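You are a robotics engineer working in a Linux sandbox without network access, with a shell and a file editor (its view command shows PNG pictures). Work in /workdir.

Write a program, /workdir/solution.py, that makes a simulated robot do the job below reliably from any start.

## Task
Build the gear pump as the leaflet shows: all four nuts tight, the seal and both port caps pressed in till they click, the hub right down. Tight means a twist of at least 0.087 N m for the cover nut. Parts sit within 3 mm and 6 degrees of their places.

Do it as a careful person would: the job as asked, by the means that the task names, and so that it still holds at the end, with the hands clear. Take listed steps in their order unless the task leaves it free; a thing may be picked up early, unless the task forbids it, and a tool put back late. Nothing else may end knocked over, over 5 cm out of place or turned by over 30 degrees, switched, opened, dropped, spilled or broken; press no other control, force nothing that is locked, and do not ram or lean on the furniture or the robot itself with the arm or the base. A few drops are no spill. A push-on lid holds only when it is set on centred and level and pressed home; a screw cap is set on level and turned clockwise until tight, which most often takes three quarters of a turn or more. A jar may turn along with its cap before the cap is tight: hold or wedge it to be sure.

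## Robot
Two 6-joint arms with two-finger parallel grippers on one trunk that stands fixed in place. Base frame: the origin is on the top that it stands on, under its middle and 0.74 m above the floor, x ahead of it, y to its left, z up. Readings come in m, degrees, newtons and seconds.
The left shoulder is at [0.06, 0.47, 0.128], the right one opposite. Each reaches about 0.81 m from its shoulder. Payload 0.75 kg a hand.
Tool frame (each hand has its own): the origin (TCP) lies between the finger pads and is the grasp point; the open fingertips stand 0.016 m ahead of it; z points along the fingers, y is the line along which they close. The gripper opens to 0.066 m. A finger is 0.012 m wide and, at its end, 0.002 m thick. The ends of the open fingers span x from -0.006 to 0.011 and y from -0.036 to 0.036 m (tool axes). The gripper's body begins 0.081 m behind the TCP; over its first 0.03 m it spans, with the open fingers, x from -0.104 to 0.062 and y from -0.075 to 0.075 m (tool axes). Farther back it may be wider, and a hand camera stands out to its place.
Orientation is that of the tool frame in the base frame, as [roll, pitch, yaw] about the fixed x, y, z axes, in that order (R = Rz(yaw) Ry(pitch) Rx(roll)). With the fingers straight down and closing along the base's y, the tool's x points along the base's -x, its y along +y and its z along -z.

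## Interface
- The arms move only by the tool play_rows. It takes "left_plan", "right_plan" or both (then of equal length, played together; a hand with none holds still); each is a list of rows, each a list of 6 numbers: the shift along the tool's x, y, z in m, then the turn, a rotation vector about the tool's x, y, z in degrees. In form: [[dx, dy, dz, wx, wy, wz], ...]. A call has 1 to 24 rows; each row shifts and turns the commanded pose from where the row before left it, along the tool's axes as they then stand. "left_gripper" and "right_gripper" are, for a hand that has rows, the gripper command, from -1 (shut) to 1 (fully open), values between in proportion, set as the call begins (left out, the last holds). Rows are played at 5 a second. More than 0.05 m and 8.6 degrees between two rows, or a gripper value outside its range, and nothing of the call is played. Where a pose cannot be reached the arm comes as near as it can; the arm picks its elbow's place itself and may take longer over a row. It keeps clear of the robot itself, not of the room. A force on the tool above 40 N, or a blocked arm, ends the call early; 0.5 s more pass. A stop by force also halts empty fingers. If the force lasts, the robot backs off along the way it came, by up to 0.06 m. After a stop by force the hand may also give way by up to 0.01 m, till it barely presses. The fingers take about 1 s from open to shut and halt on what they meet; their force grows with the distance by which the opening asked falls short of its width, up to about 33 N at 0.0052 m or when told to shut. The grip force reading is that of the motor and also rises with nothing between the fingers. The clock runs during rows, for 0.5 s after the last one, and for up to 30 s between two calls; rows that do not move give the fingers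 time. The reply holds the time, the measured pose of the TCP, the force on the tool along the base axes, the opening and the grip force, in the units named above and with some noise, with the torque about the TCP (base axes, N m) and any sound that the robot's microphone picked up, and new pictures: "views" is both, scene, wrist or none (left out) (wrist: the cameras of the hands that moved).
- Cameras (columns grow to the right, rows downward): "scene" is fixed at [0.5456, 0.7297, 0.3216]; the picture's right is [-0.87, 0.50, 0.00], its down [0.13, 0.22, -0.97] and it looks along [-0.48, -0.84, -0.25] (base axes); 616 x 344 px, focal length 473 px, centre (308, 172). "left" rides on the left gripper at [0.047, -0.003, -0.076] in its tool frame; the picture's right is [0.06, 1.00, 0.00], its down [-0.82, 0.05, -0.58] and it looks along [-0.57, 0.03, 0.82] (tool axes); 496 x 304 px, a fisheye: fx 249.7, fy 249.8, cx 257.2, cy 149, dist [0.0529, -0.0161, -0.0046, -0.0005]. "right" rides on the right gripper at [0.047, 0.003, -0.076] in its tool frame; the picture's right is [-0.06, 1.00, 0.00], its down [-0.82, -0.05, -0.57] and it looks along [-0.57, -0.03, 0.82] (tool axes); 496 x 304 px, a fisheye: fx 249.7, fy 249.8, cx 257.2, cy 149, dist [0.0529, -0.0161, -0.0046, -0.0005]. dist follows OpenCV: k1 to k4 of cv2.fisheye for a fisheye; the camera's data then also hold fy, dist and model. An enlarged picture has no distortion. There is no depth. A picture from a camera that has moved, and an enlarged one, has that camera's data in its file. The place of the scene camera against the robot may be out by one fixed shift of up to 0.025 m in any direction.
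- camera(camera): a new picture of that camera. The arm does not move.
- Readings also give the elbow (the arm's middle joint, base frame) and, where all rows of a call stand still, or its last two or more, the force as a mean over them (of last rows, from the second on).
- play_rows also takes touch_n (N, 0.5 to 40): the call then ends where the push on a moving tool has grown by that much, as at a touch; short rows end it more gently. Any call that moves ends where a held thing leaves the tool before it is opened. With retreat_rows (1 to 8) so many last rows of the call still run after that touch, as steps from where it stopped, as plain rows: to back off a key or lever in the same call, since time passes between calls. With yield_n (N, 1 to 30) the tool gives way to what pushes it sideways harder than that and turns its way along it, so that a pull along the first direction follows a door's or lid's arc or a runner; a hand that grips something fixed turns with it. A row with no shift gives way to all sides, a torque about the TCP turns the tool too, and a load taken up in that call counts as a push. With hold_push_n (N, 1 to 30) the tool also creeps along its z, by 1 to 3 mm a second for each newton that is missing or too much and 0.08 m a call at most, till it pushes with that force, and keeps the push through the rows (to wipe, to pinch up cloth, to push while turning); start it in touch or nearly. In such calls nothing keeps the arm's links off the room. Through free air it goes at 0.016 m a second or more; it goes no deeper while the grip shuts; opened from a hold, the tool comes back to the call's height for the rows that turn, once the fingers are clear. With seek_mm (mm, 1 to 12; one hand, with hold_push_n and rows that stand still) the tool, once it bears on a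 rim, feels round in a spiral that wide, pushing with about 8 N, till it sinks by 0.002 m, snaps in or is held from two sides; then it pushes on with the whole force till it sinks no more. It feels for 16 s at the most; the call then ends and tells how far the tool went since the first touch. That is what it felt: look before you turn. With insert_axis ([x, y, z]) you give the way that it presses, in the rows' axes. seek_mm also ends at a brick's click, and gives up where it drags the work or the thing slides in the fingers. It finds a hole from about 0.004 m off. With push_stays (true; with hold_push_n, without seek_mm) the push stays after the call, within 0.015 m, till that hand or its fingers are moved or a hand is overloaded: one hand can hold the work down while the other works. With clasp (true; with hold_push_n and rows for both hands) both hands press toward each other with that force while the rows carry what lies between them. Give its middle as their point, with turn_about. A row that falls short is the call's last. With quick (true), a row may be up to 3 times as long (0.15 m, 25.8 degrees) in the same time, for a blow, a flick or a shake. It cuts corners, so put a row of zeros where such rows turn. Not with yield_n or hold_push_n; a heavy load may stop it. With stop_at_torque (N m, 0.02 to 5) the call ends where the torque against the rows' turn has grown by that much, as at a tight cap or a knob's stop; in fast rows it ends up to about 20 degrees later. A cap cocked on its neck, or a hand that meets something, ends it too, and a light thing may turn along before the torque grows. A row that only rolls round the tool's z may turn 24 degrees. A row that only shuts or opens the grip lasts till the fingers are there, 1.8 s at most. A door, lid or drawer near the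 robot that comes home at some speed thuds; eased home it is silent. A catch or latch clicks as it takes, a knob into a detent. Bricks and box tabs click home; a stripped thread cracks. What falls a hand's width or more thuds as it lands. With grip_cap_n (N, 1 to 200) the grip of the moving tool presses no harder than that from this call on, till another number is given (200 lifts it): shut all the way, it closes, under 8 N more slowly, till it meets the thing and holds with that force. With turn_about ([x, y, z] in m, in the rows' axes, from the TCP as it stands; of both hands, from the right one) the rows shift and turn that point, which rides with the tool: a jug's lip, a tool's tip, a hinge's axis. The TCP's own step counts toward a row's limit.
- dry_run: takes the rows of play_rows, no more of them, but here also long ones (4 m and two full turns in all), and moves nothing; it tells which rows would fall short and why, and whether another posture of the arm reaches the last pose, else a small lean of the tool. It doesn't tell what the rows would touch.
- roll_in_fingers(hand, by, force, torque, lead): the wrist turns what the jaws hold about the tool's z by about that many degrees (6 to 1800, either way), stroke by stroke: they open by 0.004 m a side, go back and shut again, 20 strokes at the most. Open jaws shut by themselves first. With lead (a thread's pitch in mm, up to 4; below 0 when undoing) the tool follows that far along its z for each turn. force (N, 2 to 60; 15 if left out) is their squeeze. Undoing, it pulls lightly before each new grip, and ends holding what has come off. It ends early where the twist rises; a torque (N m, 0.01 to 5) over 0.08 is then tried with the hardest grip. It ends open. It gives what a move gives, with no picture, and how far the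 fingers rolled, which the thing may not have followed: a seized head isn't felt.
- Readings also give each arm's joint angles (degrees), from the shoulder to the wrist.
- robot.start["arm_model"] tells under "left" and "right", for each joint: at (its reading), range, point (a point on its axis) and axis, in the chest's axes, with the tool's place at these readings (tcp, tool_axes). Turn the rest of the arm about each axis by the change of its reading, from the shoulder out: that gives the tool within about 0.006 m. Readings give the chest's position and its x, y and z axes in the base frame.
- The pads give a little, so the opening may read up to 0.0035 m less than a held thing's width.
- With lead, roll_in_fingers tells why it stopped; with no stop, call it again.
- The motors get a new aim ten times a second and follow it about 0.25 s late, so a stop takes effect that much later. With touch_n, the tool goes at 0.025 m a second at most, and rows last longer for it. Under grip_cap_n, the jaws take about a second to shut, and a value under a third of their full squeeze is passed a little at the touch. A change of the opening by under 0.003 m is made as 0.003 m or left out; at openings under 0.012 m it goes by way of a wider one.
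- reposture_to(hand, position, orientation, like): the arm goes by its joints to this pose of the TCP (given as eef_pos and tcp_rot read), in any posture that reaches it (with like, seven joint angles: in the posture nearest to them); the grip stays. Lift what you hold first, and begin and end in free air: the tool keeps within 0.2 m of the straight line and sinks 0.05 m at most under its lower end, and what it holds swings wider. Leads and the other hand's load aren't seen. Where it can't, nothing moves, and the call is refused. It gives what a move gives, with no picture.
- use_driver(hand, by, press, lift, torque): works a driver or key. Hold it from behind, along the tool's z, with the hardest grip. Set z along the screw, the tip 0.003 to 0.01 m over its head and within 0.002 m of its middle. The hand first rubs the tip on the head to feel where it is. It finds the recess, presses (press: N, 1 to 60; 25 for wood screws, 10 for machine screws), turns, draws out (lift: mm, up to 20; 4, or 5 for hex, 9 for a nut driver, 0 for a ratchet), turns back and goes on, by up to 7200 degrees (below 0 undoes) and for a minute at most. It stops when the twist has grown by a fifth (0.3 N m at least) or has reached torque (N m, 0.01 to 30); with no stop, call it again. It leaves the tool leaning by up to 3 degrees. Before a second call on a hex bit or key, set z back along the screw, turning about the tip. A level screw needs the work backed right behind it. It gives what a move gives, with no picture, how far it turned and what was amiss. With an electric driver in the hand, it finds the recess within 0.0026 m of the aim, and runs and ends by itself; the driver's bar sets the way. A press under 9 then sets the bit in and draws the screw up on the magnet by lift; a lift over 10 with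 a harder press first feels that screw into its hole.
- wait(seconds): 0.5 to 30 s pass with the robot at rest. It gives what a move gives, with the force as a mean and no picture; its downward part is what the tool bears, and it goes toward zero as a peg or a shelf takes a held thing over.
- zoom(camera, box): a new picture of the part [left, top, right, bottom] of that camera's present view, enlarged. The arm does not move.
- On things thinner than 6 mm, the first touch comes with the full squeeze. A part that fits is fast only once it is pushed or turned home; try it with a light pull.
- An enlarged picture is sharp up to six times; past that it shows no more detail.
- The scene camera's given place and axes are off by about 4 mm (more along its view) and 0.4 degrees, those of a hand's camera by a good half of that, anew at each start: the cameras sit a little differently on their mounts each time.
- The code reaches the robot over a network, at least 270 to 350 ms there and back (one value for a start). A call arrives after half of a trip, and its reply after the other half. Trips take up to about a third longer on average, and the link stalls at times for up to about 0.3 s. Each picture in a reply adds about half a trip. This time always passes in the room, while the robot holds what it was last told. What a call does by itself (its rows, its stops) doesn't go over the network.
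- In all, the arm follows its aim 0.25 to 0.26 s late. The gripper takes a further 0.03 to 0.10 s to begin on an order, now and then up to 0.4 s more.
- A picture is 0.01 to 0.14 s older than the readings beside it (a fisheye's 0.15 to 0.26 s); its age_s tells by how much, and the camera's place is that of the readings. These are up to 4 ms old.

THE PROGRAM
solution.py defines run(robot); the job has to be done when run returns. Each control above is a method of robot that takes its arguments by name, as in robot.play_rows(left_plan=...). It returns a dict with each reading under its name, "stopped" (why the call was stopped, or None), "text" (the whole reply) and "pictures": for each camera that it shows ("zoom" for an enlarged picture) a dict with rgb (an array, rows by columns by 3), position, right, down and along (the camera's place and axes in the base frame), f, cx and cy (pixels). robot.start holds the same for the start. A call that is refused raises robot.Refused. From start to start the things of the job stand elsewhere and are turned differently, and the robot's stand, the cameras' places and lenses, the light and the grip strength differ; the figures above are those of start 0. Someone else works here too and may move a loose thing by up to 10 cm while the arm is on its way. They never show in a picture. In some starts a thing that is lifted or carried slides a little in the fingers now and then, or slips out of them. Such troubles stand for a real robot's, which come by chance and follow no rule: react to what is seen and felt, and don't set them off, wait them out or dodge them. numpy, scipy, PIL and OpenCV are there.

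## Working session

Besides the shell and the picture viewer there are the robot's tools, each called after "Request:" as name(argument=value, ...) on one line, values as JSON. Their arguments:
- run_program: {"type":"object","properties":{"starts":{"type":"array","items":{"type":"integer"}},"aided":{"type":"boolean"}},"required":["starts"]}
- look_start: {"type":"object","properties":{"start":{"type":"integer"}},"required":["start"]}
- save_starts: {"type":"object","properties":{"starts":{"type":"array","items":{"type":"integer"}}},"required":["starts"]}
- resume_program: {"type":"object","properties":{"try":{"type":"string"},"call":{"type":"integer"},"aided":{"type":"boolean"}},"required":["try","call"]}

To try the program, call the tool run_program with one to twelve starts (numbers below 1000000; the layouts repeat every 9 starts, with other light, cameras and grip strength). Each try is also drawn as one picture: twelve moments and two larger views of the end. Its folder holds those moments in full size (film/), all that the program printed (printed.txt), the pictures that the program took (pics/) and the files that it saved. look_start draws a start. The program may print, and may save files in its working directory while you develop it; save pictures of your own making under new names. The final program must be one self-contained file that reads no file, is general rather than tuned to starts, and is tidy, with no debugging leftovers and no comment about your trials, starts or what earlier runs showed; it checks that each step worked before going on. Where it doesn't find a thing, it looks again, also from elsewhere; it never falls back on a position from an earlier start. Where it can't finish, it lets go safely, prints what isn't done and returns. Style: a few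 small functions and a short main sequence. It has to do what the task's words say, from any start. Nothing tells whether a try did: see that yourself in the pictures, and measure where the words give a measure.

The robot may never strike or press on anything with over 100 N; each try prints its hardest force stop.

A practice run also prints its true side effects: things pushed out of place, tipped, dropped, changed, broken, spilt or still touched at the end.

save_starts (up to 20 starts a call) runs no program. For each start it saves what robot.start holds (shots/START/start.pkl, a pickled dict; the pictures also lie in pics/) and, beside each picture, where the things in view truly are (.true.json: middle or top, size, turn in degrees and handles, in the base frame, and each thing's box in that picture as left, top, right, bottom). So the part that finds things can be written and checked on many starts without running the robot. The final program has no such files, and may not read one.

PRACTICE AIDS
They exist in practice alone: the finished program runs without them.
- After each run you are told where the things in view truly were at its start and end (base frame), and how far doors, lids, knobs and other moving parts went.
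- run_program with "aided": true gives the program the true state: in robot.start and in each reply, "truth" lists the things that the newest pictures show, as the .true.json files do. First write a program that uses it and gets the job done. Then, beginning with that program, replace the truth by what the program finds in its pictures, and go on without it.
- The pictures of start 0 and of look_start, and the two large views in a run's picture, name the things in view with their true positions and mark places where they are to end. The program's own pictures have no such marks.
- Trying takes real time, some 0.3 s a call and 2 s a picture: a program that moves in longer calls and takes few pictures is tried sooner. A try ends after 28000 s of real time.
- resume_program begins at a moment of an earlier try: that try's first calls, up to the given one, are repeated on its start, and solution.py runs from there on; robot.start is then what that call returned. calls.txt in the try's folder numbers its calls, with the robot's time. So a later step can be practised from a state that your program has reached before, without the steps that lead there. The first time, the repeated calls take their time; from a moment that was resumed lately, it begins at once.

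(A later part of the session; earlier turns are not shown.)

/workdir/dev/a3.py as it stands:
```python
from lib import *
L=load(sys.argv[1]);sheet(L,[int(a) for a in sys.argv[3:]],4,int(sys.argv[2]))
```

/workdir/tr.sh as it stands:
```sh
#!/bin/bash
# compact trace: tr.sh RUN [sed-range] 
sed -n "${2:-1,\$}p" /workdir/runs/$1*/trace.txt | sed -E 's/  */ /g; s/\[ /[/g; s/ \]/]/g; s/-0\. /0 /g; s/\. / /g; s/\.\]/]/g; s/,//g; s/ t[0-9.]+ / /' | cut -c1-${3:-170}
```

Request:
run_program(starts=[0,1,2,3,4,5,6,7,8], aided=true)

```text
start 0: the program ran to its end; ended at 1801 s after 842 calls; force stops 0; side effects: none; picture: runs/025_start0/film.png
truly, at the start (base frame, m): drive gear middle [0.069, -0.275, 0.045], turned 90.0 degrees; idler gear middle [0.069, -0.21, 0.027], turned 90.0 degrees; dowel pin middle [0.02, -0.242, 0.028], turned 90.0 degrees; wear plate middle [0.17, -0.299, 0.018], turned 90.0 degrees; dowel pin middle [0.02, -0.178, 0.028], turned 90.0 degrees; wear plate middle [0.175, -0.166, 0.018], turned 93.0 degrees; thick washer middle [0.123, 0.171, 0.018], turned 90.0 degrees; thick washer middle [0.123, 0.217, 0.018], turned 90.0 degrees; thick washer middle [0.123, 0.263, 0.018], turned 90.0 degrees; thick washer middle [0.123, 0.309, 0.018], turned 90.0 degrees; gear case middle [0.265, -0.132, 0.01], turned 88.0 degrees; front cover middle [0.063, 0.146, 0.01], turned 99.0 degrees; coupling hub middle [0.055, 0.271, 0.011], turned 113.0 degrees; cover nut middle [0.158, 0.177, 0.013], turned 84.0 degrees; cover nut middle [0.18, 0.223, 0.013], turned 81.0 degrees; cover nut middle [0.155, 0.273, 0.013], turned 91.0 degrees
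truly, at the end (base frame, m): drive gear middle [0.115, 0.002, 0.062], turned 90.0 degrees; wear plate middle [0.114, 0.015, 0.032], turned 90.0 degrees; wear plate middle [0.115, 0.016, 0.056], turned 90.0 degrees; thick washer middle [0.133, 0.053, 0.079], turned 84.0 degrees; thick washer middle [0.096, -0.021, 0.079], turned 87.0 degrees; thick washer middle [0.097, 0.052, 0.079], turned 89.0 degrees; thick washer middle [0.133, -0.021, 0.079], turned 89.0 degrees; gear case middle [0.115, 0.016, 0.044], turned 90.0 degrees; front cover middle [0.115, 0.016, 0.068], turned 90.0 degrees; coupling hub middle [0.115, 0.002, 0.098], turned 90.0 degrees; cover nut middle [0.097, -0.022, 0.085], turned -148.0 degrees; cover nut middle [0.133, 0.052, 0.085], turned -108.0 degrees; cover nut middle [0.097, 0.052, 0.085], turned 19.0 degrees; cover nut middle [0.133, -0.022, 0.085], turned 18.0 degrees; port cap middle [0.101, 0.029, 0.08], turned 90.0 degrees; port cap middle [0.129, 0.029, 0.08], turned 90.0 degrees
calls 842 clock 1801.1 real 2453

start 1: the program ran to its end; ended at 1876 s after 855 calls; force stops 0; side effects: none; picture: runs/025_start1/film.png
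truly, at the start (base frame, m): drive gear middle [0.069, -0.275, 0.045], turned 90.0 degrees; idler gear middle [0.069, -0.21, 0.027], turned 90.0 degrees; dowel pin middle [0.02, -0.242, 0.028], turned 90.0 degrees; wear plate middle [0.174, -0.298, 0.018], turned 89.0 degrees; dowel pin middle [0.02, -0.178, 0.028], turned 90.0 degrees; wear plate middle [0.169, -0.169, 0.018], turned 88.0 degrees; thick washer middle [0.123, 0.171, 0.018], turned 90.0 degrees; thick washer middle [0.123, 0.217, 0.018], turned 90.0 degrees; thick washer middle [0.123, 0.263, 0.018], turned 90.0 degrees; thick washer middle [0.123, 0.309, 0.018], turned 90.0 degrees; gear case middle [0.29, -0.146, 0.01], turned 102.0 degrees; front cover middle [-0.026, 0.144, 0.01], turned 88.0 degrees; coupling hub middle [0.079, 0.271, 0.011], turned 116.0 degrees; cover nut middle [0.139, 0.173, 0.013], turned 98.0 degrees; cover nut middle [0.167, 0.217, 0.021], turned 90.0 degrees; cover nut middle [0.158, 0.243, 0.013], turned 88.0 degrees
truly, at the end (base frame, m): drive gear middle [0.115, 0.002, 0.062], turned 93.0 degrees; wear plate middle [0.115, 0.015, 0.032], turned 90.0 degrees; wear plate middle [0.115, 0.015, 0.056], turned 90.0 degrees; thick washer middle [0.133, 0.053, 0.079], turned 130.0 degrees; thick washer middle [0.097, -0.021, 0.079], turned 89.0 degrees; thick washer middle [0.097, 0.052, 0.079], turned 89.0 degrees; thick washer middle [0.133, -0.022, 0.079], turned 90.0 degrees; gear case middle [0.115, 0.016, 0.044], turned 90.0 degrees; front cover middle [0.115, 0.015, 0.068], turned 90.0 degrees; coupling hub middle [0.115, 0.002, 0.098], turned 93.0 degrees; cover nut middle [0.097, -0.022, 0.085], turned 159.0 degrees; cover nut middle [0.097, 0.052, 0.085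], turned 30.0 degrees; cover nut middle [0.133, 0.052, 0.085], turned -108.0 degrees; cover nut middle [0.133, -0.022, 0.085], turned 35.0 degrees; shaft seal middle [0.115, 0.002, 0.077], turned 87.0 degrees; port cap middle [0.101, 0.028, 0.08], turned 89.0 degrees
calls 855 clock 1876.1 real 2555

start 2: the program ran to its end; ended at 2069 s after 896 calls; force stops 0; side effects: none; picture: runs/025_start2/film.png
truly, at the start (base frame, m): drive gear middle [0.069, -0.275, 0.045], turned 90.0 degrees; idler gear middle [0.069, -0.21, 0.027], turned 90.0 degrees; dowel pin middle [0.02, -0.242, 0.028], turned 90.0 degrees; wear plate middle [0.17, -0.299, 0.018], turned 90.0 degrees; wear plate middle [0.164, -0.168, 0.018], turned 85.0 degrees; thick washer middle [0.123, 0.171, 0.018], turned 90.0 degrees; thick washer middle [0.123, 0.217, 0.018], turned 90.0 degrees; thick washer middle [0.123, 0.263, 0.018], turned 90.0 degrees; thick washer middle [0.123, 0.309, 0.018], turned 90.0 degrees; gear case middle [0.267, -0.21, 0.01], turned 97.0 degrees; front cover middle [-0.014, 0.212, 0.01], turned 118.0 degrees; coupling hub middle [0.074, 0.294, 0.011], turned 80.0 degrees; cover nut middle [0.177, 0.192, 0.013], turned 92.0 degrees; cover nut middle [0.157, 0.235, 0.013], turned 83.0 degrees; cover nut middle [0.171, 0.281, 0.013], turned 104.0 degrees; cover nut middle [0.182, 0.308, 0.013], turned 89.0 degrees
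truly, at the end (base frame, m): drive gear middle [0.115, 0.002, 0.062], turned 90.0 degrees; wear plate middle [0.115, 0.015, 0.032], turned 89.0 degrees; wear plate middle [0.114, 0.015, 0.056], turned 89.0 degrees; thick washer middle [0.133, 0.052, 0.079], turned 86.0 degrees; thick washer middle [0.096, -0.022, 0.079], turned 89.0 degrees; thick washer middle [0.097, 0.052, 0.079], turned 90.0 degrees; thick washer middle [0.132, -0.023, 0.079], turned 88.0 degrees; gear case middle [0.114, 0.015, 0.044], turned 89.0 degrees; front cover middle [0.115, 0.015, 0.068], turned 90.0 degrees; coupling hub middle [0.115, 0.002, 0.098], turned 90.0 degrees; cover nut middle [0.097, -0.022, 0.085], turned 109.0 degrees; cover nut middle [0.133, 0.052, 0.085], turned -129.0 degrees; cover nut middle [0.097, 0.052, 0.085], turned 94.0 degrees; cover nut middle [0.133, -0.022, 0.085], turned -22.0 degrees; port cap middle [0.101, 0.028, 0.08], turned 88.0 degrees; port cap middle [0.129, 0.028, 0.08], turned 88.0 degrees
calls 896 clock 2068.8 real 2741

start 3: the program ran to its end; ended at 920 s after 354 calls; force stops 0; side effects: none; picture: runs/025_start3/film.png
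truly, at the start (base frame, m): drive gear middle [0.069, -0.275, 0.045], turned 90.0 degrees; idler gear middle [0.069, -0.21, 0.027], turned 90.0 degrees; dowel pin middle [0.02, -0.242, 0.028], turned 90.0 degrees; wear plate middle [0.17, -0.299, 0.018], turned 90.0 degrees; dowel pin middle [0.02, -0.178, 0.028], turned 90.0 degrees; wear plate middle [0.157, -0.184, 0.017], turned 89.0 degrees; thick washer middle [0.123, 0.171, 0.018], turned 90.0 degrees; thick washer middle [0.123, 0.217, 0.018], turned 90.0 degrees; thick washer middle [0.123, 0.263, 0.018], turned 90.0 degrees; thick washer middle [0.123, 0.309, 0.018], turned 90.0 degrees; gear case middle [0.248, -0.118, 0.01], turned 99.0 degrees; front cover middle [-0.039, 0.118, 0.01], turned 65.0 degrees; coupling hub middle [0.081, 0.215, 0.011], turned 98.0 degrees; cover nut middle [0.157, 0.167, 0.013], turned 80.0 degrees; cover nut middle [0.166, 0.232, 0.013], turned -20.0 degrees; cover nut middle [0.171, 0.247, 0.013], turned -34.0 degrees
truly, at the end (base frame, m): drive gear middle [0.114, 0.002, 0.062], turned 90.0 degrees; idler gear middle [0.115, 0.028, 0.044], turned 73.0 degrees; dowel pin middle [0.135, 0.015, 0.04], turned 90.0 degrees; wear plate middle [0.114, 0.015, 0.032], turned 90.0 degrees; dowel pin middle [0.094, 0.015, 0.04], turned 90.0 degrees; wear plate middle [0.114, 0.015, 0.056], turned 90.0 degrees; thick washer middle [0.123, 0.171, 0.018], turned 90.0 degrees; thick washer middle [0.123, 0.217, 0.018], turned 90.0 degrees; thick washer middle [0.123, 0.263, 0.018], turned 90.0 degrees; thick washer middle [0.123, 0.309, 0.018], turned 90.0 degrees; gear case middle [0.115, 0.015, 0.044], turned 90.0 degrees; front cover middle [-0.039, 0.118, 0.01], turned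 65.0 degrees; coupling hub middle [0.081, 0.215, 0.011], turned 98.0 degrees; cover nut middle [0.157, 0.167, 0.013], turned 80.0 degrees; cover nut middle [0.166, 0.232, 0.013], turned -20.0 degrees; cover nut middle [0.171, 0.247, 0.013], turned -34.0 degrees
[115] the right arm had to stop: the wear plate slipped out; trying again
[271] no front cover could be found and taken; trying again
[290] no front cover could be found and taken; trying again
[309] no front cover could be found and taken; trying again
[328] no front cover could be found and taken; trying again
[347] no front cover could be found and taken; trying again
[352] Stopped: the front cover could not be fitted. Not fitted: front cover, washer, washer, washer, washer, nut, nut, nut, nut, red cap, blue cap, seal, hub
calls 354 clock 920.0 real 910

start 4: the program ran to its end; ended at 1858 s after 820 calls; force stops 0; side effects: none; picture: runs/025_start4/film.png
truly, at the start (base frame, m): idler gear middle [0.069, -0.21, 0.027], turned 90.0 degrees; dowel pin middle [0.02, -0.242, 0.028], turned 90.0 degrees; wear plate middle [0.169, -0.305, 0.018], turned 87.0 degrees; dowel pin middle [0.02, -0.178, 0.028], turned 90.0 degrees; wear plate middle [0.17, -0.171, 0.018], turned 90.0 degrees; thick washer middle [0.123, 0.171, 0.018], turned 90.0 degrees; thick washer middle [0.123, 0.217, 0.018], turned 90.0 degrees; thick washer middle [0.123, 0.263, 0.018], turned 90.0 degrees; thick washer middle [0.123, 0.309, 0.018], turned 90.0 degrees; gear case middle [0.269, -0.094, 0.01], turned 111.0 degrees; front cover middle [0.002, 0.153, 0.01], turned 67.0 degrees; coupling hub middle [0.033, 0.282, 0.011], turned 89.0 degrees; cover nut middle [0.167, 0.171, 0.021], turned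 90.0 degrees; cover nut middle [0.181, 0.23, 0.013], turned 84.0 degrees; cover nut middle [0.175, 0.277, 0.013], turned 70.0 degrees; cover nut middle [0.167, 0.309, 0.021], turned 90.0 degrees
truly, at the end (base frame, m): drive gear middle [0.114, 0.002, 0.062], turned 89.0 degrees; wear plate middle [0.114, 0.015, 0.032], turned 90.0 degrees; wear plate middle [0.114, 0.015, 0.056], turned 90.0 degrees; thick washer middle [0.096, -0.021, 0.079], turned 88.0 degrees; thick washer middle [0.097, 0.053, 0.079], turned 85.0 degrees; thick washer middle [0.132, -0.021, 0.079], turned 89.0 degrees; gear case middle [0.114, 0.015, 0.044], turned 90.0 degrees; front cover middle [0.114, 0.015, 0.068], turned 90.0 degrees; coupling hub middle [0.115, 0.002, 0.098], turned 89.0 degrees; cover nut middle [0.097, -0.022, 0.085], turned 104.0 degrees; cover nut middle [0.133, 0.052, 0.085], turned 99.0 degrees; cover nut middle [0.097, 0.052, 0.085], turned 35.0 degrees; cover nut middle [0.133, -0.022, 0.085], turned 97.0 degrees; port cap middle [0.101, 0.028, 0.08], turned 90.0 degrees; port cap middle [0.129, 0.028, 0.08], turned 92.0 degrees; nut driver middle [0.247, 0.186, 0.015], turned -99.0 degrees
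calls 820 clock 1858.2 real 2443

start 5: the program ran to its end; ended at 1842 s after 855 calls; force stops 0; side effects: none; picture: runs/025_start5/film.png
truly, at the start (base frame, m): drive gear middle [0.069, -0.275, 0.045], turned 90.0 degrees; idler gear middle [0.069, -0.21, 0.027], turned 90.0 degrees; dowel pin middle [0.02, -0.242, 0.028], turned 90.0 degrees; wear plate middle [0.17, -0.299, 0.018], turned 90.0 degrees; dowel pin middle [0.02, -0.178, 0.028], turned 90.0 degrees; wear plate middle [0.179, -0.17, 0.018], turned 92.0 degrees; thick washer middle [0.123, 0.171, 0.018], turned 90.0 degrees; thick washer middle [0.123, 0.217, 0.018], turned 90.0 degrees; thick washer middle [0.123, 0.263, 0.018], turned 90.0 degrees; thick washer middle [0.123, 0.309, 0.018], turned 90.0 degrees; gear case middle [0.274, -0.197, 0.01], turned 96.0 degrees; front cover middle [0.012, 0.148, 0.01], turned 69.0 degrees; coupling hub middle [0.001, 0.334, 0.011], turned 100.0 degrees; cover nut middle [0.158, 0.178, 0.013], turned 104.0 degrees; cover nut middle [0.172, 0.23, 0.013], turned 78.0 degrees; cover nut middle [0.158, 0.259, 0.013], turned 84.0 degrees
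truly, at the end (base frame, m): drive gear middle [0.115, 0.002, 0.062], turned 90.0 degrees; wear plate middle [0.114, 0.015, 0.032], turned 90.0 degrees; wear plate middle [0.114, 0.015, 0.056], turned 90.0 degrees; thick washer middle [0.133, 0.053, 0.079], turned 82.0 degrees; thick washer middle [0.096, -0.021, 0.079], turned 89.0 degrees; thick washer middle [0.097, 0.053, 0.079], turned 89.0 degrees; thick washer middle [0.132, -0.022, 0.079], turned 89.0 degrees; gear case middle [0.115, 0.015, 0.044], turned 90.0 degrees; front cover middle [0.114, 0.015, 0.068], turned 90.0 degrees; coupling hub middle [0.115, 0.002, 0.098], turned 90.0 degrees; cover nut middle [0.097, -0.022, 0.085], turned 44.0 degrees; cover nut middle [0.133, 0.052, 0.085], turned -123.0 degrees; cover nut middle [0.133, -0.022, 0.085], turned -33.0 degrees; cover nut middle [0.097, 0.052, 0.085], turned 147.0 degrees; shaft seal middle [0.114, 0.002, 0.077], turned 89.0 degrees; port cap middle [0.1, 0.029, 0.08], turned 89.0 degrees
calls 855 clock 1842.0 real 2635

start 6: the program ran to its end; ended at 1845 s after 825 calls; force stops 0; side effects: none; picture: runs/025_start6/film.png
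truly, at the start (base frame, m): drive gear middle [0.069, -0.275, 0.045], turned 90.0 degrees; idler gear middle [0.069, -0.21, 0.027], turned 90.0 degrees; dowel pin middle [0.02, -0.242, 0.028], turned 90.0 degrees; wear plate middle [0.176, -0.303, 0.018], turned 96.0 degrees; dowel pin middle [0.02, -0.178, 0.028], turned 90.0 degrees; wear plate middle [0.17, -0.171, 0.018], turned 90.0 degrees; thick washer middle [0.123, 0.171, 0.018], turned 90.0 degrees; thick washer middle [0.123, 0.217, 0.018], turned 90.0 degrees; thick washer middle [0.123, 0.263, 0.018], turned 90.0 degrees; thick washer middle [0.123, 0.309, 0.018], turned 90.0 degrees; gear case middle [0.297, -0.101, 0.01], turned 95.0 degrees; front cover middle [0.057, 0.164, 0.01], turned 92.0 degrees; cover nut middle [0.167, 0.171, 0.021], turned 90.0 degrees; cover nut middle [0.16, 0.231, 0.013], turned 98.0 degrees; cover nut middle [0.181, 0.283, 0.013], turned 95.0 degrees; cover nut middle [0.153, 0.295, 0.013], turned 90.0 degrees
truly, at the end (base frame, m): drive gear middle [0.114, 0.002, 0.062], turned 90.0 degrees; wear plate middle [0.114, 0.015, 0.032], turned 90.0 degrees; wear plate middle [0.114, 0.015, 0.056], turned 90.0 degrees; thick washer middle [0.133, 0.052, 0.079], turned 89.0 degrees; thick washer middle [0.097, -0.021, 0.079], turned 92.0 degrees; thick washer middle [0.096, 0.052, 0.079], turned 90.0 degrees; thick washer middle [0.132, -0.021, 0.079], turned 90.0 degrees; gear case middle [0.114, 0.016, 0.044], turned 90.0 degrees; front cover middle [0.114, 0.015, 0.068], turned 90.0 degrees; coupling hub middle [0.115, 0.002, 0.098], turned 90.0 degrees; cover nut middle [0.097, -0.022, 0.085], turned 37.0 degrees; cover nut middle [0.133, 0.052, 0.085], turned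 37.0 degrees; cover nut middle [0.133, -0.022, 0.085], turned 96.0 degrees; cover nut middle [0.097, 0.052, 0.085], turned 96.0 degrees; port cap middle [0.1, 0.028, 0.08], turned 91.0 degrees; port cap middle [0.128, 0.028, 0.08], turned 90.0 degrees
calls 825 clock 1844.8 real 2533

start 7: the program ran to its end; ended at 1833 s after 838 calls; force stops 1, the hardest at 40 N; side effects: none; picture: runs/025_start7/film.png
truly, at the start (base frame, m): drive gear middle [0.069, -0.275, 0.045], turned 90.0 degrees; idler gear middle [0.069, -0.21, 0.027], turned 90.0 degrees; dowel pin middle [0.02, -0.242, 0.028], turned 90.0 degrees; wear plate middle [0.162, -0.295, 0.018], turned 92.0 degrees; dowel pin middle [0.02, -0.178, 0.028], turned 90.0 degrees; wear plate middle [0.17, -0.171, 0.018], turned 90.0 degrees; thick washer middle [0.123, 0.171, 0.018], turned 90.0 degrees; thick washer middle [0.123, 0.217, 0.018], turned 90.0 degrees; thick washer middle [0.123, 0.263, 0.018], turned 90.0 degrees; thick washer middle [0.123, 0.309, 0.018], turned 90.0 degrees; gear case middle [0.257, -0.138, 0.01], turned 75.0 degrees; front cover middle [-0.006, 0.215, 0.01], turned 106.0 degrees; coupling hub middle [0.074, 0.269, 0.011], turned 90.0 degrees; cover nut middle [0.175, 0.184, 0.013], turned 105.0 degrees; cover nut middle [0.154, 0.213, 0.013], turned 88.0 degrees; cover nut middle [0.178, 0.241, 0.013], turned 91.0 degrees
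truly, at the end (base frame, m): drive gear middle [0.115, 0.002, 0.062], turned 90.0 degrees; wear plate middle [0.115, 0.016, 0.032], turned 90.0 degrees; wear plate middle [0.115, 0.015, 0.056], turned 90.0 degrees; thick washer middle [0.097, -0.021, 0.079], turned 90.0 degrees; thick washer middle [0.133, -0.022, 0.079], turned 90.0 degrees; gear case middle [0.115, 0.015, 0.044], turned 90.0 degrees; front cover middle [0.115, 0.016, 0.068], turned 90.0 degrees; coupling hub middle [0.115, 0.002, 0.098], turned 90.0 degrees; cover nut middle [0.097, 0.052, 0.085], turned 97.0 degrees; cover nut middle [0.097, -0.022, 0.085], turned -14.0 degrees; cover nut middle [0.133, 0.052, 0.085], turned 35.0 degrees; cover nut middle [0.133, -0.022, 0.085], turned 156.0 degrees; shaft seal middle [0.115, 0.002, 0.077], turned 92.0 degrees; port cap middle [0.101, 0.029, 0.08], turned 91.0 degrees; port cap middle [0.129, 0.029, 0.08], turned 90.0 degrees; nut driver middle [0.261, 0.193, 0.015], turned -71.0 degrees
[628] the left arm had to stop: stopped in row 7 (left hand): the force on the tool passed its limit at 40 N (the readings are from after the stop); the commanded pose is now the measured one; trying again
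calls 838 clock 1832.9 real 2362

start 8: the program ran to its end; ended at 1841 s after 823 calls; force stops 0; side effects: none; picture: runs/025_start8/film.png
truly, at the start (base frame, m): drive gear middle [0.069, -0.275, 0.045], turned 90.0 degrees; idler gear middle [0.069, -0.21, 0.027], turned 90.0 degrees; dowel pin middle [0.02, -0.242, 0.028], turned 90.0 degrees; wear plate middle [0.17, -0.299, 0.018], turned 90.0 degrees; dowel pin middle [0.02, -0.178, 0.028], turned 90.0 degrees; wear plate middle [0.167, -0.169, 0.018], turned 92.0 degrees; thick washer middle [0.123, 0.171, 0.018], turned 90.0 degrees; thick washer middle [0.123, 0.217, 0.018], turned 90.0 degrees; thick washer middle [0.123, 0.263, 0.018], turned 90.0 degrees; thick washer middle [0.123, 0.309, 0.018], turned 90.0 degrees; gear case middle [0.26, -0.227, 0.01], turned 63.0 degrees; front cover middle [0.014, 0.181, 0.01], turned 92.0 degrees; coupling hub middle [0.066, 0.318, 0.011], turned 60.0 degrees; cover nut middle [0.167, 0.171, 0.021], turned 90.0 degrees; cover nut middle [0.169, 0.233, 0.013], turned 88.0 degrees; cover nut middle [0.172, 0.277, 0.013], turned 92.0 degrees
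truly, at the end (base frame, m): drive gear middle [0.115, 0.002, 0.062], turned 90.0 degrees; wear plate middle [0.115, 0.015, 0.032], turned 90.0 degrees; wear plate middle [0.115, 0.015, 0.056], turned 90.0 degrees; thick washer middle [0.133, 0.052, 0.079], turned 92.0 degrees; thick washer middle [0.097, -0.022, 0.079], turned 90.0 degrees; thick washer middle [0.097, 0.052, 0.079], turned 90.0 degrees; thick washer middle [0.133, -0.021, 0.079], turned 91.0 degrees; gear case middle [0.115, 0.015, 0.044], turned 90.0 degrees; front cover middle [0.115, 0.015, 0.068], turned 90.0 degrees; coupling hub middle [0.115, 0.002, 0.098], turned 90.0 degrees; cover nut middle [0.097, -0.022, 0.085], turned 100.0 degrees; cover nut middle [0.133, 0.052, 0.085], turned 37.0 degrees; cover nut middle [0.097, 0.052, 0.085], turned 97.0 degrees; cover nut middle [0.133, -0.022, 0.085], turned -24.0 degrees; shaft seal middle [0.115, 0.002, 0.077], turned 88.0 degrees; port cap middle [0.101, 0.028, 0.08], turned 90.0 degrees
calls 823 clock 1841.0 real 2553
```

```bash
cd /workdir; grep -n "STEP\|TROUBLE" runs/025_start3/trace.txt | cut -c1-120; ./tr.sh 025_start3 "$(grep -n 'STEP 2 ' runs/025_start3/trace.txt | cut -d: -f1),+95p" 150
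```

```text
97:STEP 0 dowel t 114.3
135:STEP 1 dowel t 180.0
175:STEP 2 wear plate t 237.6
199:TROUBLE the right arm had to stop: the wear plate slipped out; trying again
256:STEP 3 gear case t 348.8
307:STEP 4 drive gear t 427.6
346:STEP 5 idler gear t 479.4
382:STEP 6 wear plate t 525.8
431:STEP 7 front cover t 594.9
496:TROUBLE no front cover could be found and taken; trying again
568:TROUBLE no front cover could be found and taken; trying again
640:TROUBLE no front cover could be found and taken; trying again
712:TROUBLE no front cover could be found and taken; trying again
784:TROUBLE no front cover could be found and taken; trying again
793:TROUBLE Stopped: the front cover could not be fitted. Not fitted: front cover, washer, washer, washer, washer, nut, sed: -e expression #1, char 9: extra characters after command
```

View /workdir/runs/025_start3/film.png

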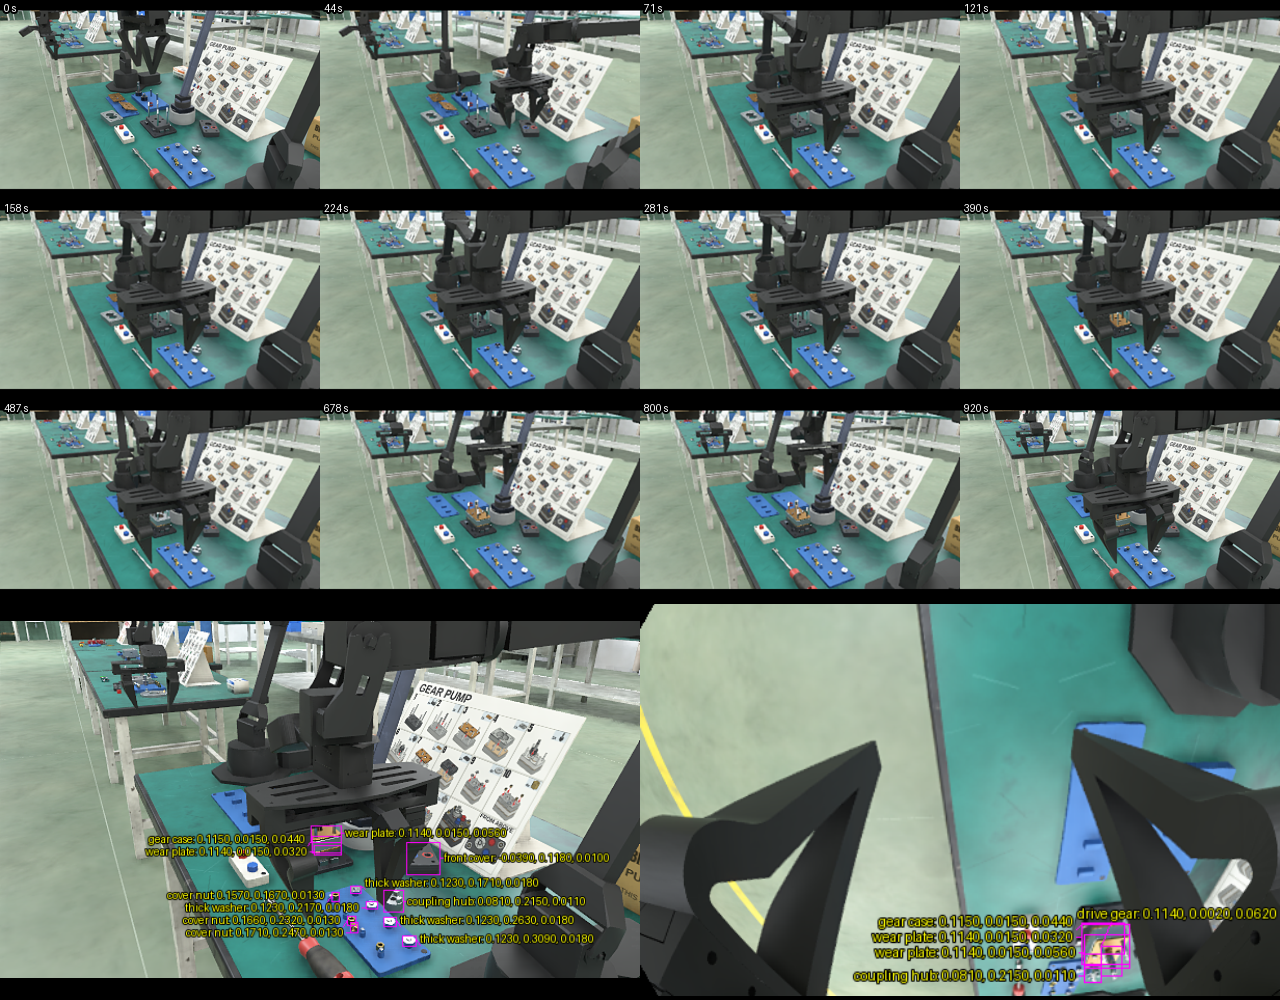

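```bash
cd /workdir && ./tr.sh 025_start3 "175,235p" 150 2>/dev/null || true; sed -i 's/sed -n "${2:-1,\\$}p"/sed -n "${2:-1,\\$}p"/' tr.sh; ./tr.sh 025_start3 175,235 150; ./tr.sh 025_start3 431,496 150
```

```text
STEP 2 wear plate t 237.6
 102 r mv [140 -330 220] err [-2.9 0.7 1.1] [0.7 -0.2 0.1] F [0.6 2.9 2.4] w 65.9 
 103 look f389
 search@103 PLATE [162.7 -298.9 17 0.1] d [-0.4 -0.1 0.5 0 0 0.1] sup 0.98
 search@103 PLATE [162.9 -298.5 15.3 0.1] d [-2.2 -3.6 14.8 0.1 0 0.1] sup 0.97
 search@103 PLATE [150.1 -181.3 10.9 0.2] d [1.3 3.5 -5.6 0 -0.1 -3.8] sup 0.6
 search@103 PLATE [150.4 -185.1 18.2 -0.9] d [0.7 -0.3 2.1 1 -33.5 -4.6] sup 0.96
 search@103 PLATE [150.5 -175 2.6 -0.2] d [-0.6 -0.1 2.2 0 0 -0.2] sup 0.58
 search@103 PLATE [150.6 -181.1 12.2 -1] d [-3.7 -6.2 11.2 2.8 -32.3 -0.2] sup 0.96
 SPOT PLATE [140 -280] [[163.0 -299.0 17.0] [150.0 -185.0 18.0]] cpu 3.39
 104 reach True [163 -296 14] q [59 -14 147 1 44 -33]
 GRIP wear plate (270 0) clear 9.0 cpu 0.02
 105 r mv [162.7 -296 45.5] err [-1.6 0 2.1] [0.4 -0.1 0.3] F [-1.2 1.0 1.6] w 65.9 
 106 look f434
 search@106 PLATE [162.7 -300.1 16.6 0.2] d [-0.1 -1.2 -0.3 0.1 0 0.1] sup 0.97
 107 reach True [163 -297 14] q [59 -15 148 1 44 -33]
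 GRIP wear plate (270 0) clear 9.0 cpu 0.02
 108 r mv [162.6 -297.2 37.2] err [-1.8 0.5 2.2] [0.3 0 0.2] F [-1.2 2.1 2.8] w 65.9 
 110 r ARR [162.6 -297.1 23.2] err [-0.6 -0.5 -0.4] [0.3 -0.3 -0.4] F [0.6 -0.7 1.6] w 65.9 
 111 look f424
 search@111 PLATE [162.6 -300.2 16.8 0.2] d [-0.1 -0.1 0.1 0.1 0 0] sup 0.96
 112 r mv [162.6 -297.2 13.8] err [-0.3 0.1 0.4] [0.2 -0.2 -0.5] F [1.3 0.5 2.8] w 65.9 
 113 grip 0.0 -> w 55.8 f 32.4 [162.1 -297.3 13.9]
 # 114 play_rows stopped in row 11 (right hand): the held thing left the tool; the commanded pose is now the measured one
TROUBLE the right arm had to stop: the wear plate slipped out; trying again
 116 grip 18.0 -> w 17.9 f 0.1 [162 -297.7 37.4]
 117 r mv [161.3 -298.8 115.7] err [0.6 -0.1 -3] [0 0 0] F [-1.0 0.1 -3.5] w 17.9 
 118 r mv [108.4 4.4 115] err [3.5 -0.1 -7.4] [-0.1 0.3 0.3] F [0.0 -9.2 -1.8] w 65.9 
 119 look f605
 search@119 PLATE [108.1 14 24.8 -0] d [-0.3 -0.4 -35.8 -0.1 0 -0.2] sup 0.72
 120 r mv [115.5 7.3 115] err [3.6 1.3 -6.4] [0 0.4 0.3] F [-1.4 -4.3 -1.1] w 65.9 
 121 look f610
 search@121 PLATE [107.9 13.9 24.8 0.2] d [-0.5 -0.5 -35.7 -0.1 -0.1 -0] sup 0.76
CHECK wear plate least 0.64 None
 122 r mv [162 -330 220] err [2.4 2.5 -1.6] [0.2 -0.1 -0.4] F [1.3 4.2 2.5] w 65.9 
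 123 look f400
 search@123 PLATE [160.7 -301 16.5 175.7] d [0.4 -0.5 0.1 0 0 -0.3] sup 0.98
 search@123 PLATE [160.7 -300.7 15.3 175.7] d [0.2 3.2 14.9 -0.1 0 -0.3] sup 0.98
 search@123 PLATE [149.3 -186.8 20 5.3] d [0.2 -1.3 3.6 0 -0.1 1.3] sup 0.55
 search@123 PLATE [150.7 -185.5 18 -0.8] d [1.2 -0.1 1.9 1 -33.2 -4.5] sup 0.96
 search@123 PLATE [149.4 -173 -1.5 -0.3] d [0.3 2.6 -1.9 0 0 -0.3] sup 0.57
 search@123 PLATE [150.4 -181.6 12.1 -1] d [-1.9 -6.1 11.6 2.7 -32.1 -0.3] sup 0.95
 SPOT PLATE [162 -301] [[161.0 -301.0 16.0] [151.0 -186.0 18.0]] cpu 3.37
 124 reach True [161 -298 13] q [60 -15 148 1 44 -28]
 GRIP wear plate (90 0) clear 9.0 cpu 0.02
 125 r mv [160.9 -298 45] err [1.7 0.2 -1] [0.2 0 -0.2] F [0.0 0.3 4.0] w 65.9 
 126 look f424
 search@126 PLATE [160.4 -301.8 16.4 175.7] d [0.2 0.8 0 -0.1 0 0] sup 0.97
 127 reach True [161 -299 13] q [59 -15 148 1 44 -28]
 GRIP wear plate (90 0) clear 9.0 cpu 0.02
 128 r mv [160.6 -298.9 37] err [1.3 0.6 -0.4] [0.1 0.2 -0.2] F [1.1 0.5 2.5] w 65.9 
 130 r ARR [160.6 -298.8 23] err [0.3 -0.1 -0.9] [-0.1 0.3 -0.2] F [1.3 0.0 2.6] w 65.9 
 131 look f422
 search@131 PLATE [160.3 -301.6 16.4 175.7] d [0.1 -0.2 0 -0.1 0 0] sup 0.97
 132 r mv [160.5 -298.6 13.4] err [0.5 -0.3 -0.4] [-0.2 0.4 -0.3] F [1.4 0.2 2.5] w 65.9 
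 133 grip 0.0 -> w 55.8 f 32.8 [161 -298.8 12.5]
 134 r mv [160.5 -298.6 38.4] err [-1 -2.2 -3.6] [-0.3 0.4 -0.2] F [0.8 0.3 -6.0] w 55.8 
 PICK wear plate True
 135 r mv [108.4 17.3 102.7] err [1.7 -1 -5.6] [-0.6 0.1 -0.1] F [0.7 1.2 0.2] w 55.8 
 136 look f370
 fit@136 PLATE [110.2 13.3 101.2 -179.7] d [-0.1 0.1 0.2 -0.3 0.2 0.2] sup 0.91
STEP 7 front cover t 594.9
 257 r mv [300 -430 200] err [-7.1 1.7 -3.2] [0.2 -0.3 -0.2] F [-3.8 0.4 -2.8] w 64.0 
 258 l mv [140 330 220] err [-0.6 1.1 -0.8] [0 -0.3 0.1] F [1.5 -1.5 0.3] w 65.9 
 259 look f389
 search@259 COVER [241 42.5 -2.1 6.2] d [1.4 -6.8 -2.8 0 0 2.2] sup 0.3
 search@259 COVER [239.8 45.3 -8 1.8] d [2.8 -3.9 -8.2 9.3 -15.9 -0.9] sup 0.33
 search@259 COVER [138.9 309.4 -0.3 -84.1] d [0.1 1.8 -1 0 0 -4.1] sup 0.21
 search@259 COVER [140.8 308.2 -11.6 -82.9] d [4.9 3.4 -11.4 3.7 -15.5 -2.5] sup 0.22
 search@259 COVER [133.9 272.6 -0.4 171.2] d [-0.6 -1.6 -1.1 0 0 -0.8] sup 0.25
 search@259 COVER [133.9 271.4 -7.8 173.2] d [1.6 -0.4 -8.4 -11.3 -15.8 -0.3] sup 0.3
 SPOT COVER [140 280] [] cpu 3.89
 260 l mv [140 170 220] err [-1 1.6 -1.4] [0.3 -0.3 -0.1] F [-0.4 5.5 -3.3] w 65.9 
 261 look f389
 search@261 COVER [-27.9 140.3 -0.1 -125.7] d [-1.6 0.2 0.8 0 0 -1.7] sup 0.43
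 search@261 COVER [-30.9 138.8 -4 -125.8] d [2.2 -1.5 -2.6 -1.6 -18.1 -2.1] sup 0.44
 search@261 COVER [102.1 -24.7 -0.6 31.3] d [1 -0.4 0.3 0 0 -0.7] sup 0.26
 search@261 COVER [103.6 -31.5 -0.5 30.4] d [-1.4 -6.9 0 -17.2 -17.7 -4.4] sup 0.33
 search@261 COVER [134 173.9 -3.7 -74.8] d [0.8 -1.4 -2.8 0 0 -2.8] sup 0.21
 search@261 COVER [131.7 179.6 -3 -73.9] d [-4.6 -1.9 -3.5 -2.3 1.4 -1.7] sup 0.23
 SPOT COVER [140 120] [] cpu 3.58
 262 l mv [140 30 220] err [-0.1 1 -2.2] [0.6 -0.1 -0.3] F [-1.2 8.6 -3.6] w 65.9 
 263 look f387
 search@263 COVER [115.1 3.2 -5.9 84.3] d [-2 1.9 -5 0 0 -3.7] sup 0.28
 search@263 COVER [119.9 3.8 -7.6 86.2] d [0.6 -2.8 -6.7 -12.8 -23 -4.5] sup 0.32
 search@263 COVER [48.4 -140.2 -1 -81.3] d [-0.7 -0.7 -0.1 0 0 6.7] sup 0.37
 search@263 COVER [47.8 -143.8 -5.6 -96] d [4.1 -1.4 -3.8 -3.3 -25.7 -8.9] sup 0.4
 search@263 COVER [104.3 37.9 -5 -126.6] d [1.5 0 -4.1 0 0 -2.6] sup 0.23
 search@263 COVER [100.8 38 5.1 -120.5] d [1.5 -3 6.7 -4.7 -25.8 2.5] sup 0.24
 SPOT COVER [140 -20] [] cpu 4.22
 264 l mv [280 280 220] err [1.1 -0.2 0.8] [0 -0.3 0.1] F [3.7 -3.8 1.9] w 65.9 
 265 look f389
 search@265 COVER [238.7 44.6 -3 1.9] d [-2.4 -2.5 -3.7 0 0 1.9] sup 0.3
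 search@265 COVER [244.2 40.2 -7.3 2.1] d [5.1 -7 -6.9 -3.1 -28.9 1.3] sup 0.38
 search@265 COVER [163.8 285.5 -1 -179.4] d [-0.6 1.6 -1.7 0 0 -3.4] sup 0.24
 search@265 COVER [167.5 286.3 0.1 179.8] d [-4 1.1 -1.8 -1.7 -8.7 -4.4] sup 0.24
 search@265 COVER [253.9 4.2 2.4 -169.7] d [-0.8 1 1.6 0 0 6.3] sup 0.18
 search@265 COVER [248.8 9.3 -5.3 -172] d [5.5 -4.5 -4.7 4.1 10.7 3.2] sup 0.28
 SPOT COVER [280 230] [] cpu 3.79
 266 l mv [280 120 220] err [-2.2 0.6 -1] [0.2 -0.1 -0] F [-3.3 6.1 -3.5] w 65.9 
 267 look f389
 search@267 COVER [240 46.3 -8.2 -0.5] d [-1 -0.9 -7.3 0 0 3.5] sup 0.33
 search@267 COVER [245 44.2 -12.6 -2.1] d [7.1 -2.6 -10.1 3 -34.1 2.9] sup 0.38
 search@267 COVER [252.3 2.8 2.5 -170.2] d [-1.4 -3.6 3.4 0 0 5.8] sup 0.24
 search@267 COVER [246.2 0.9 -1.7 -171.7] d [4.8 -2.1 0.6 1 -33.8 4.6] sup 0.28
 search@267 COVER [228.9 22.5 2.7 11.6] d [2.2 3.1 3.6 0 0 3.6] sup 0.26
 search@267 COVER [228.3 15.7 8.2 8.1] d [-1.8 -3.6 8.9 -21.5 -12.9 -2.4] sup 0.3
 SPOT COVER [280 70] [] cpu 3.82
 268 l mv [140 250 220] err [-0.5 -0.8 1] [-0.5 -0.3 0] F [3.0 -4.3 2.2] w 65.9 
 269 look f387
 search@269 COVER [134.2 177.7 4.8 -70.7] d [-0.8 -0.7 4.1 0 0 1.3] sup 0.21
 search@269 COVER [131.7 179.3 -0.7 -75.5] d [-2.7 -2.6 -2.2 0.6 9 -3.2] sup 0.24
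 search@269 COVER [113.2 52.7 -2.8 96.9] d [-2.4 0.1 -3.5 0 0 0.9] sup 0.33
 search@269 COVER [110.6 48.9 -5.6 98.6] d [-3.9 3.2 -7.7 8.5 -11.8 3.5] sup 0.36
 search@269 COVER [134 270.4 -2.8 170] d [-1 0.5 -3.6 0 0 -2] sup 0.25
 search@269 COVER [134.6 275.4 -5.9 171.3] d [1 -4.5 -6.6 -18.4 -12.7 -2.8] sup 0.27
 SPOT COVER [20 200] [] cpu 4.15
 270 l mv [230 30 220] err [-0.9 0.5 -2.6] [0.3 0 0] F [-3.4 9.4 -3.5] w 65.9 
 271 look f380
 search@271 COVER [239.3 44.5 -7.7 2.6] d [0.2 -0.6 -6.8 0 0 6.6] sup 0.25
 search@271 COVER [239.3 39.2 -18.2 -2.7] d [5.4 -5.9 -16.5 -21.2 -11.1 -0.8] sup 0.32
 search@271 COVER [87.2 7.9 2.6 144.9] d [0.3 -0.7 3.5 0 0 -7.1] sup 0.25
 search@271 COVER [85.9 7.2 1 145.9] d [0.5 0.5 2.2 2.4 -16.8 -5.8] sup 0.25
 search@271 COVER [155.4 -300.9 -4.9 174.2] d [1.3 6.1 -4 -0.1 0 -1.8] sup 0.29
 search@271 COVER [156.7 -295.9 -0.7 173.3] d [0.2 1 0.3 -3.5 -17.9 -3.3] sup 0.3
 SPOT COVER [230 -80] [] cpu 3.67
TROUBLE no front cover could be found and taken; trying again
```

```bash
cd /workdir/dev && python3 a3.py 025_start3 420 259 261 263 269
```

```text
(no output)
```

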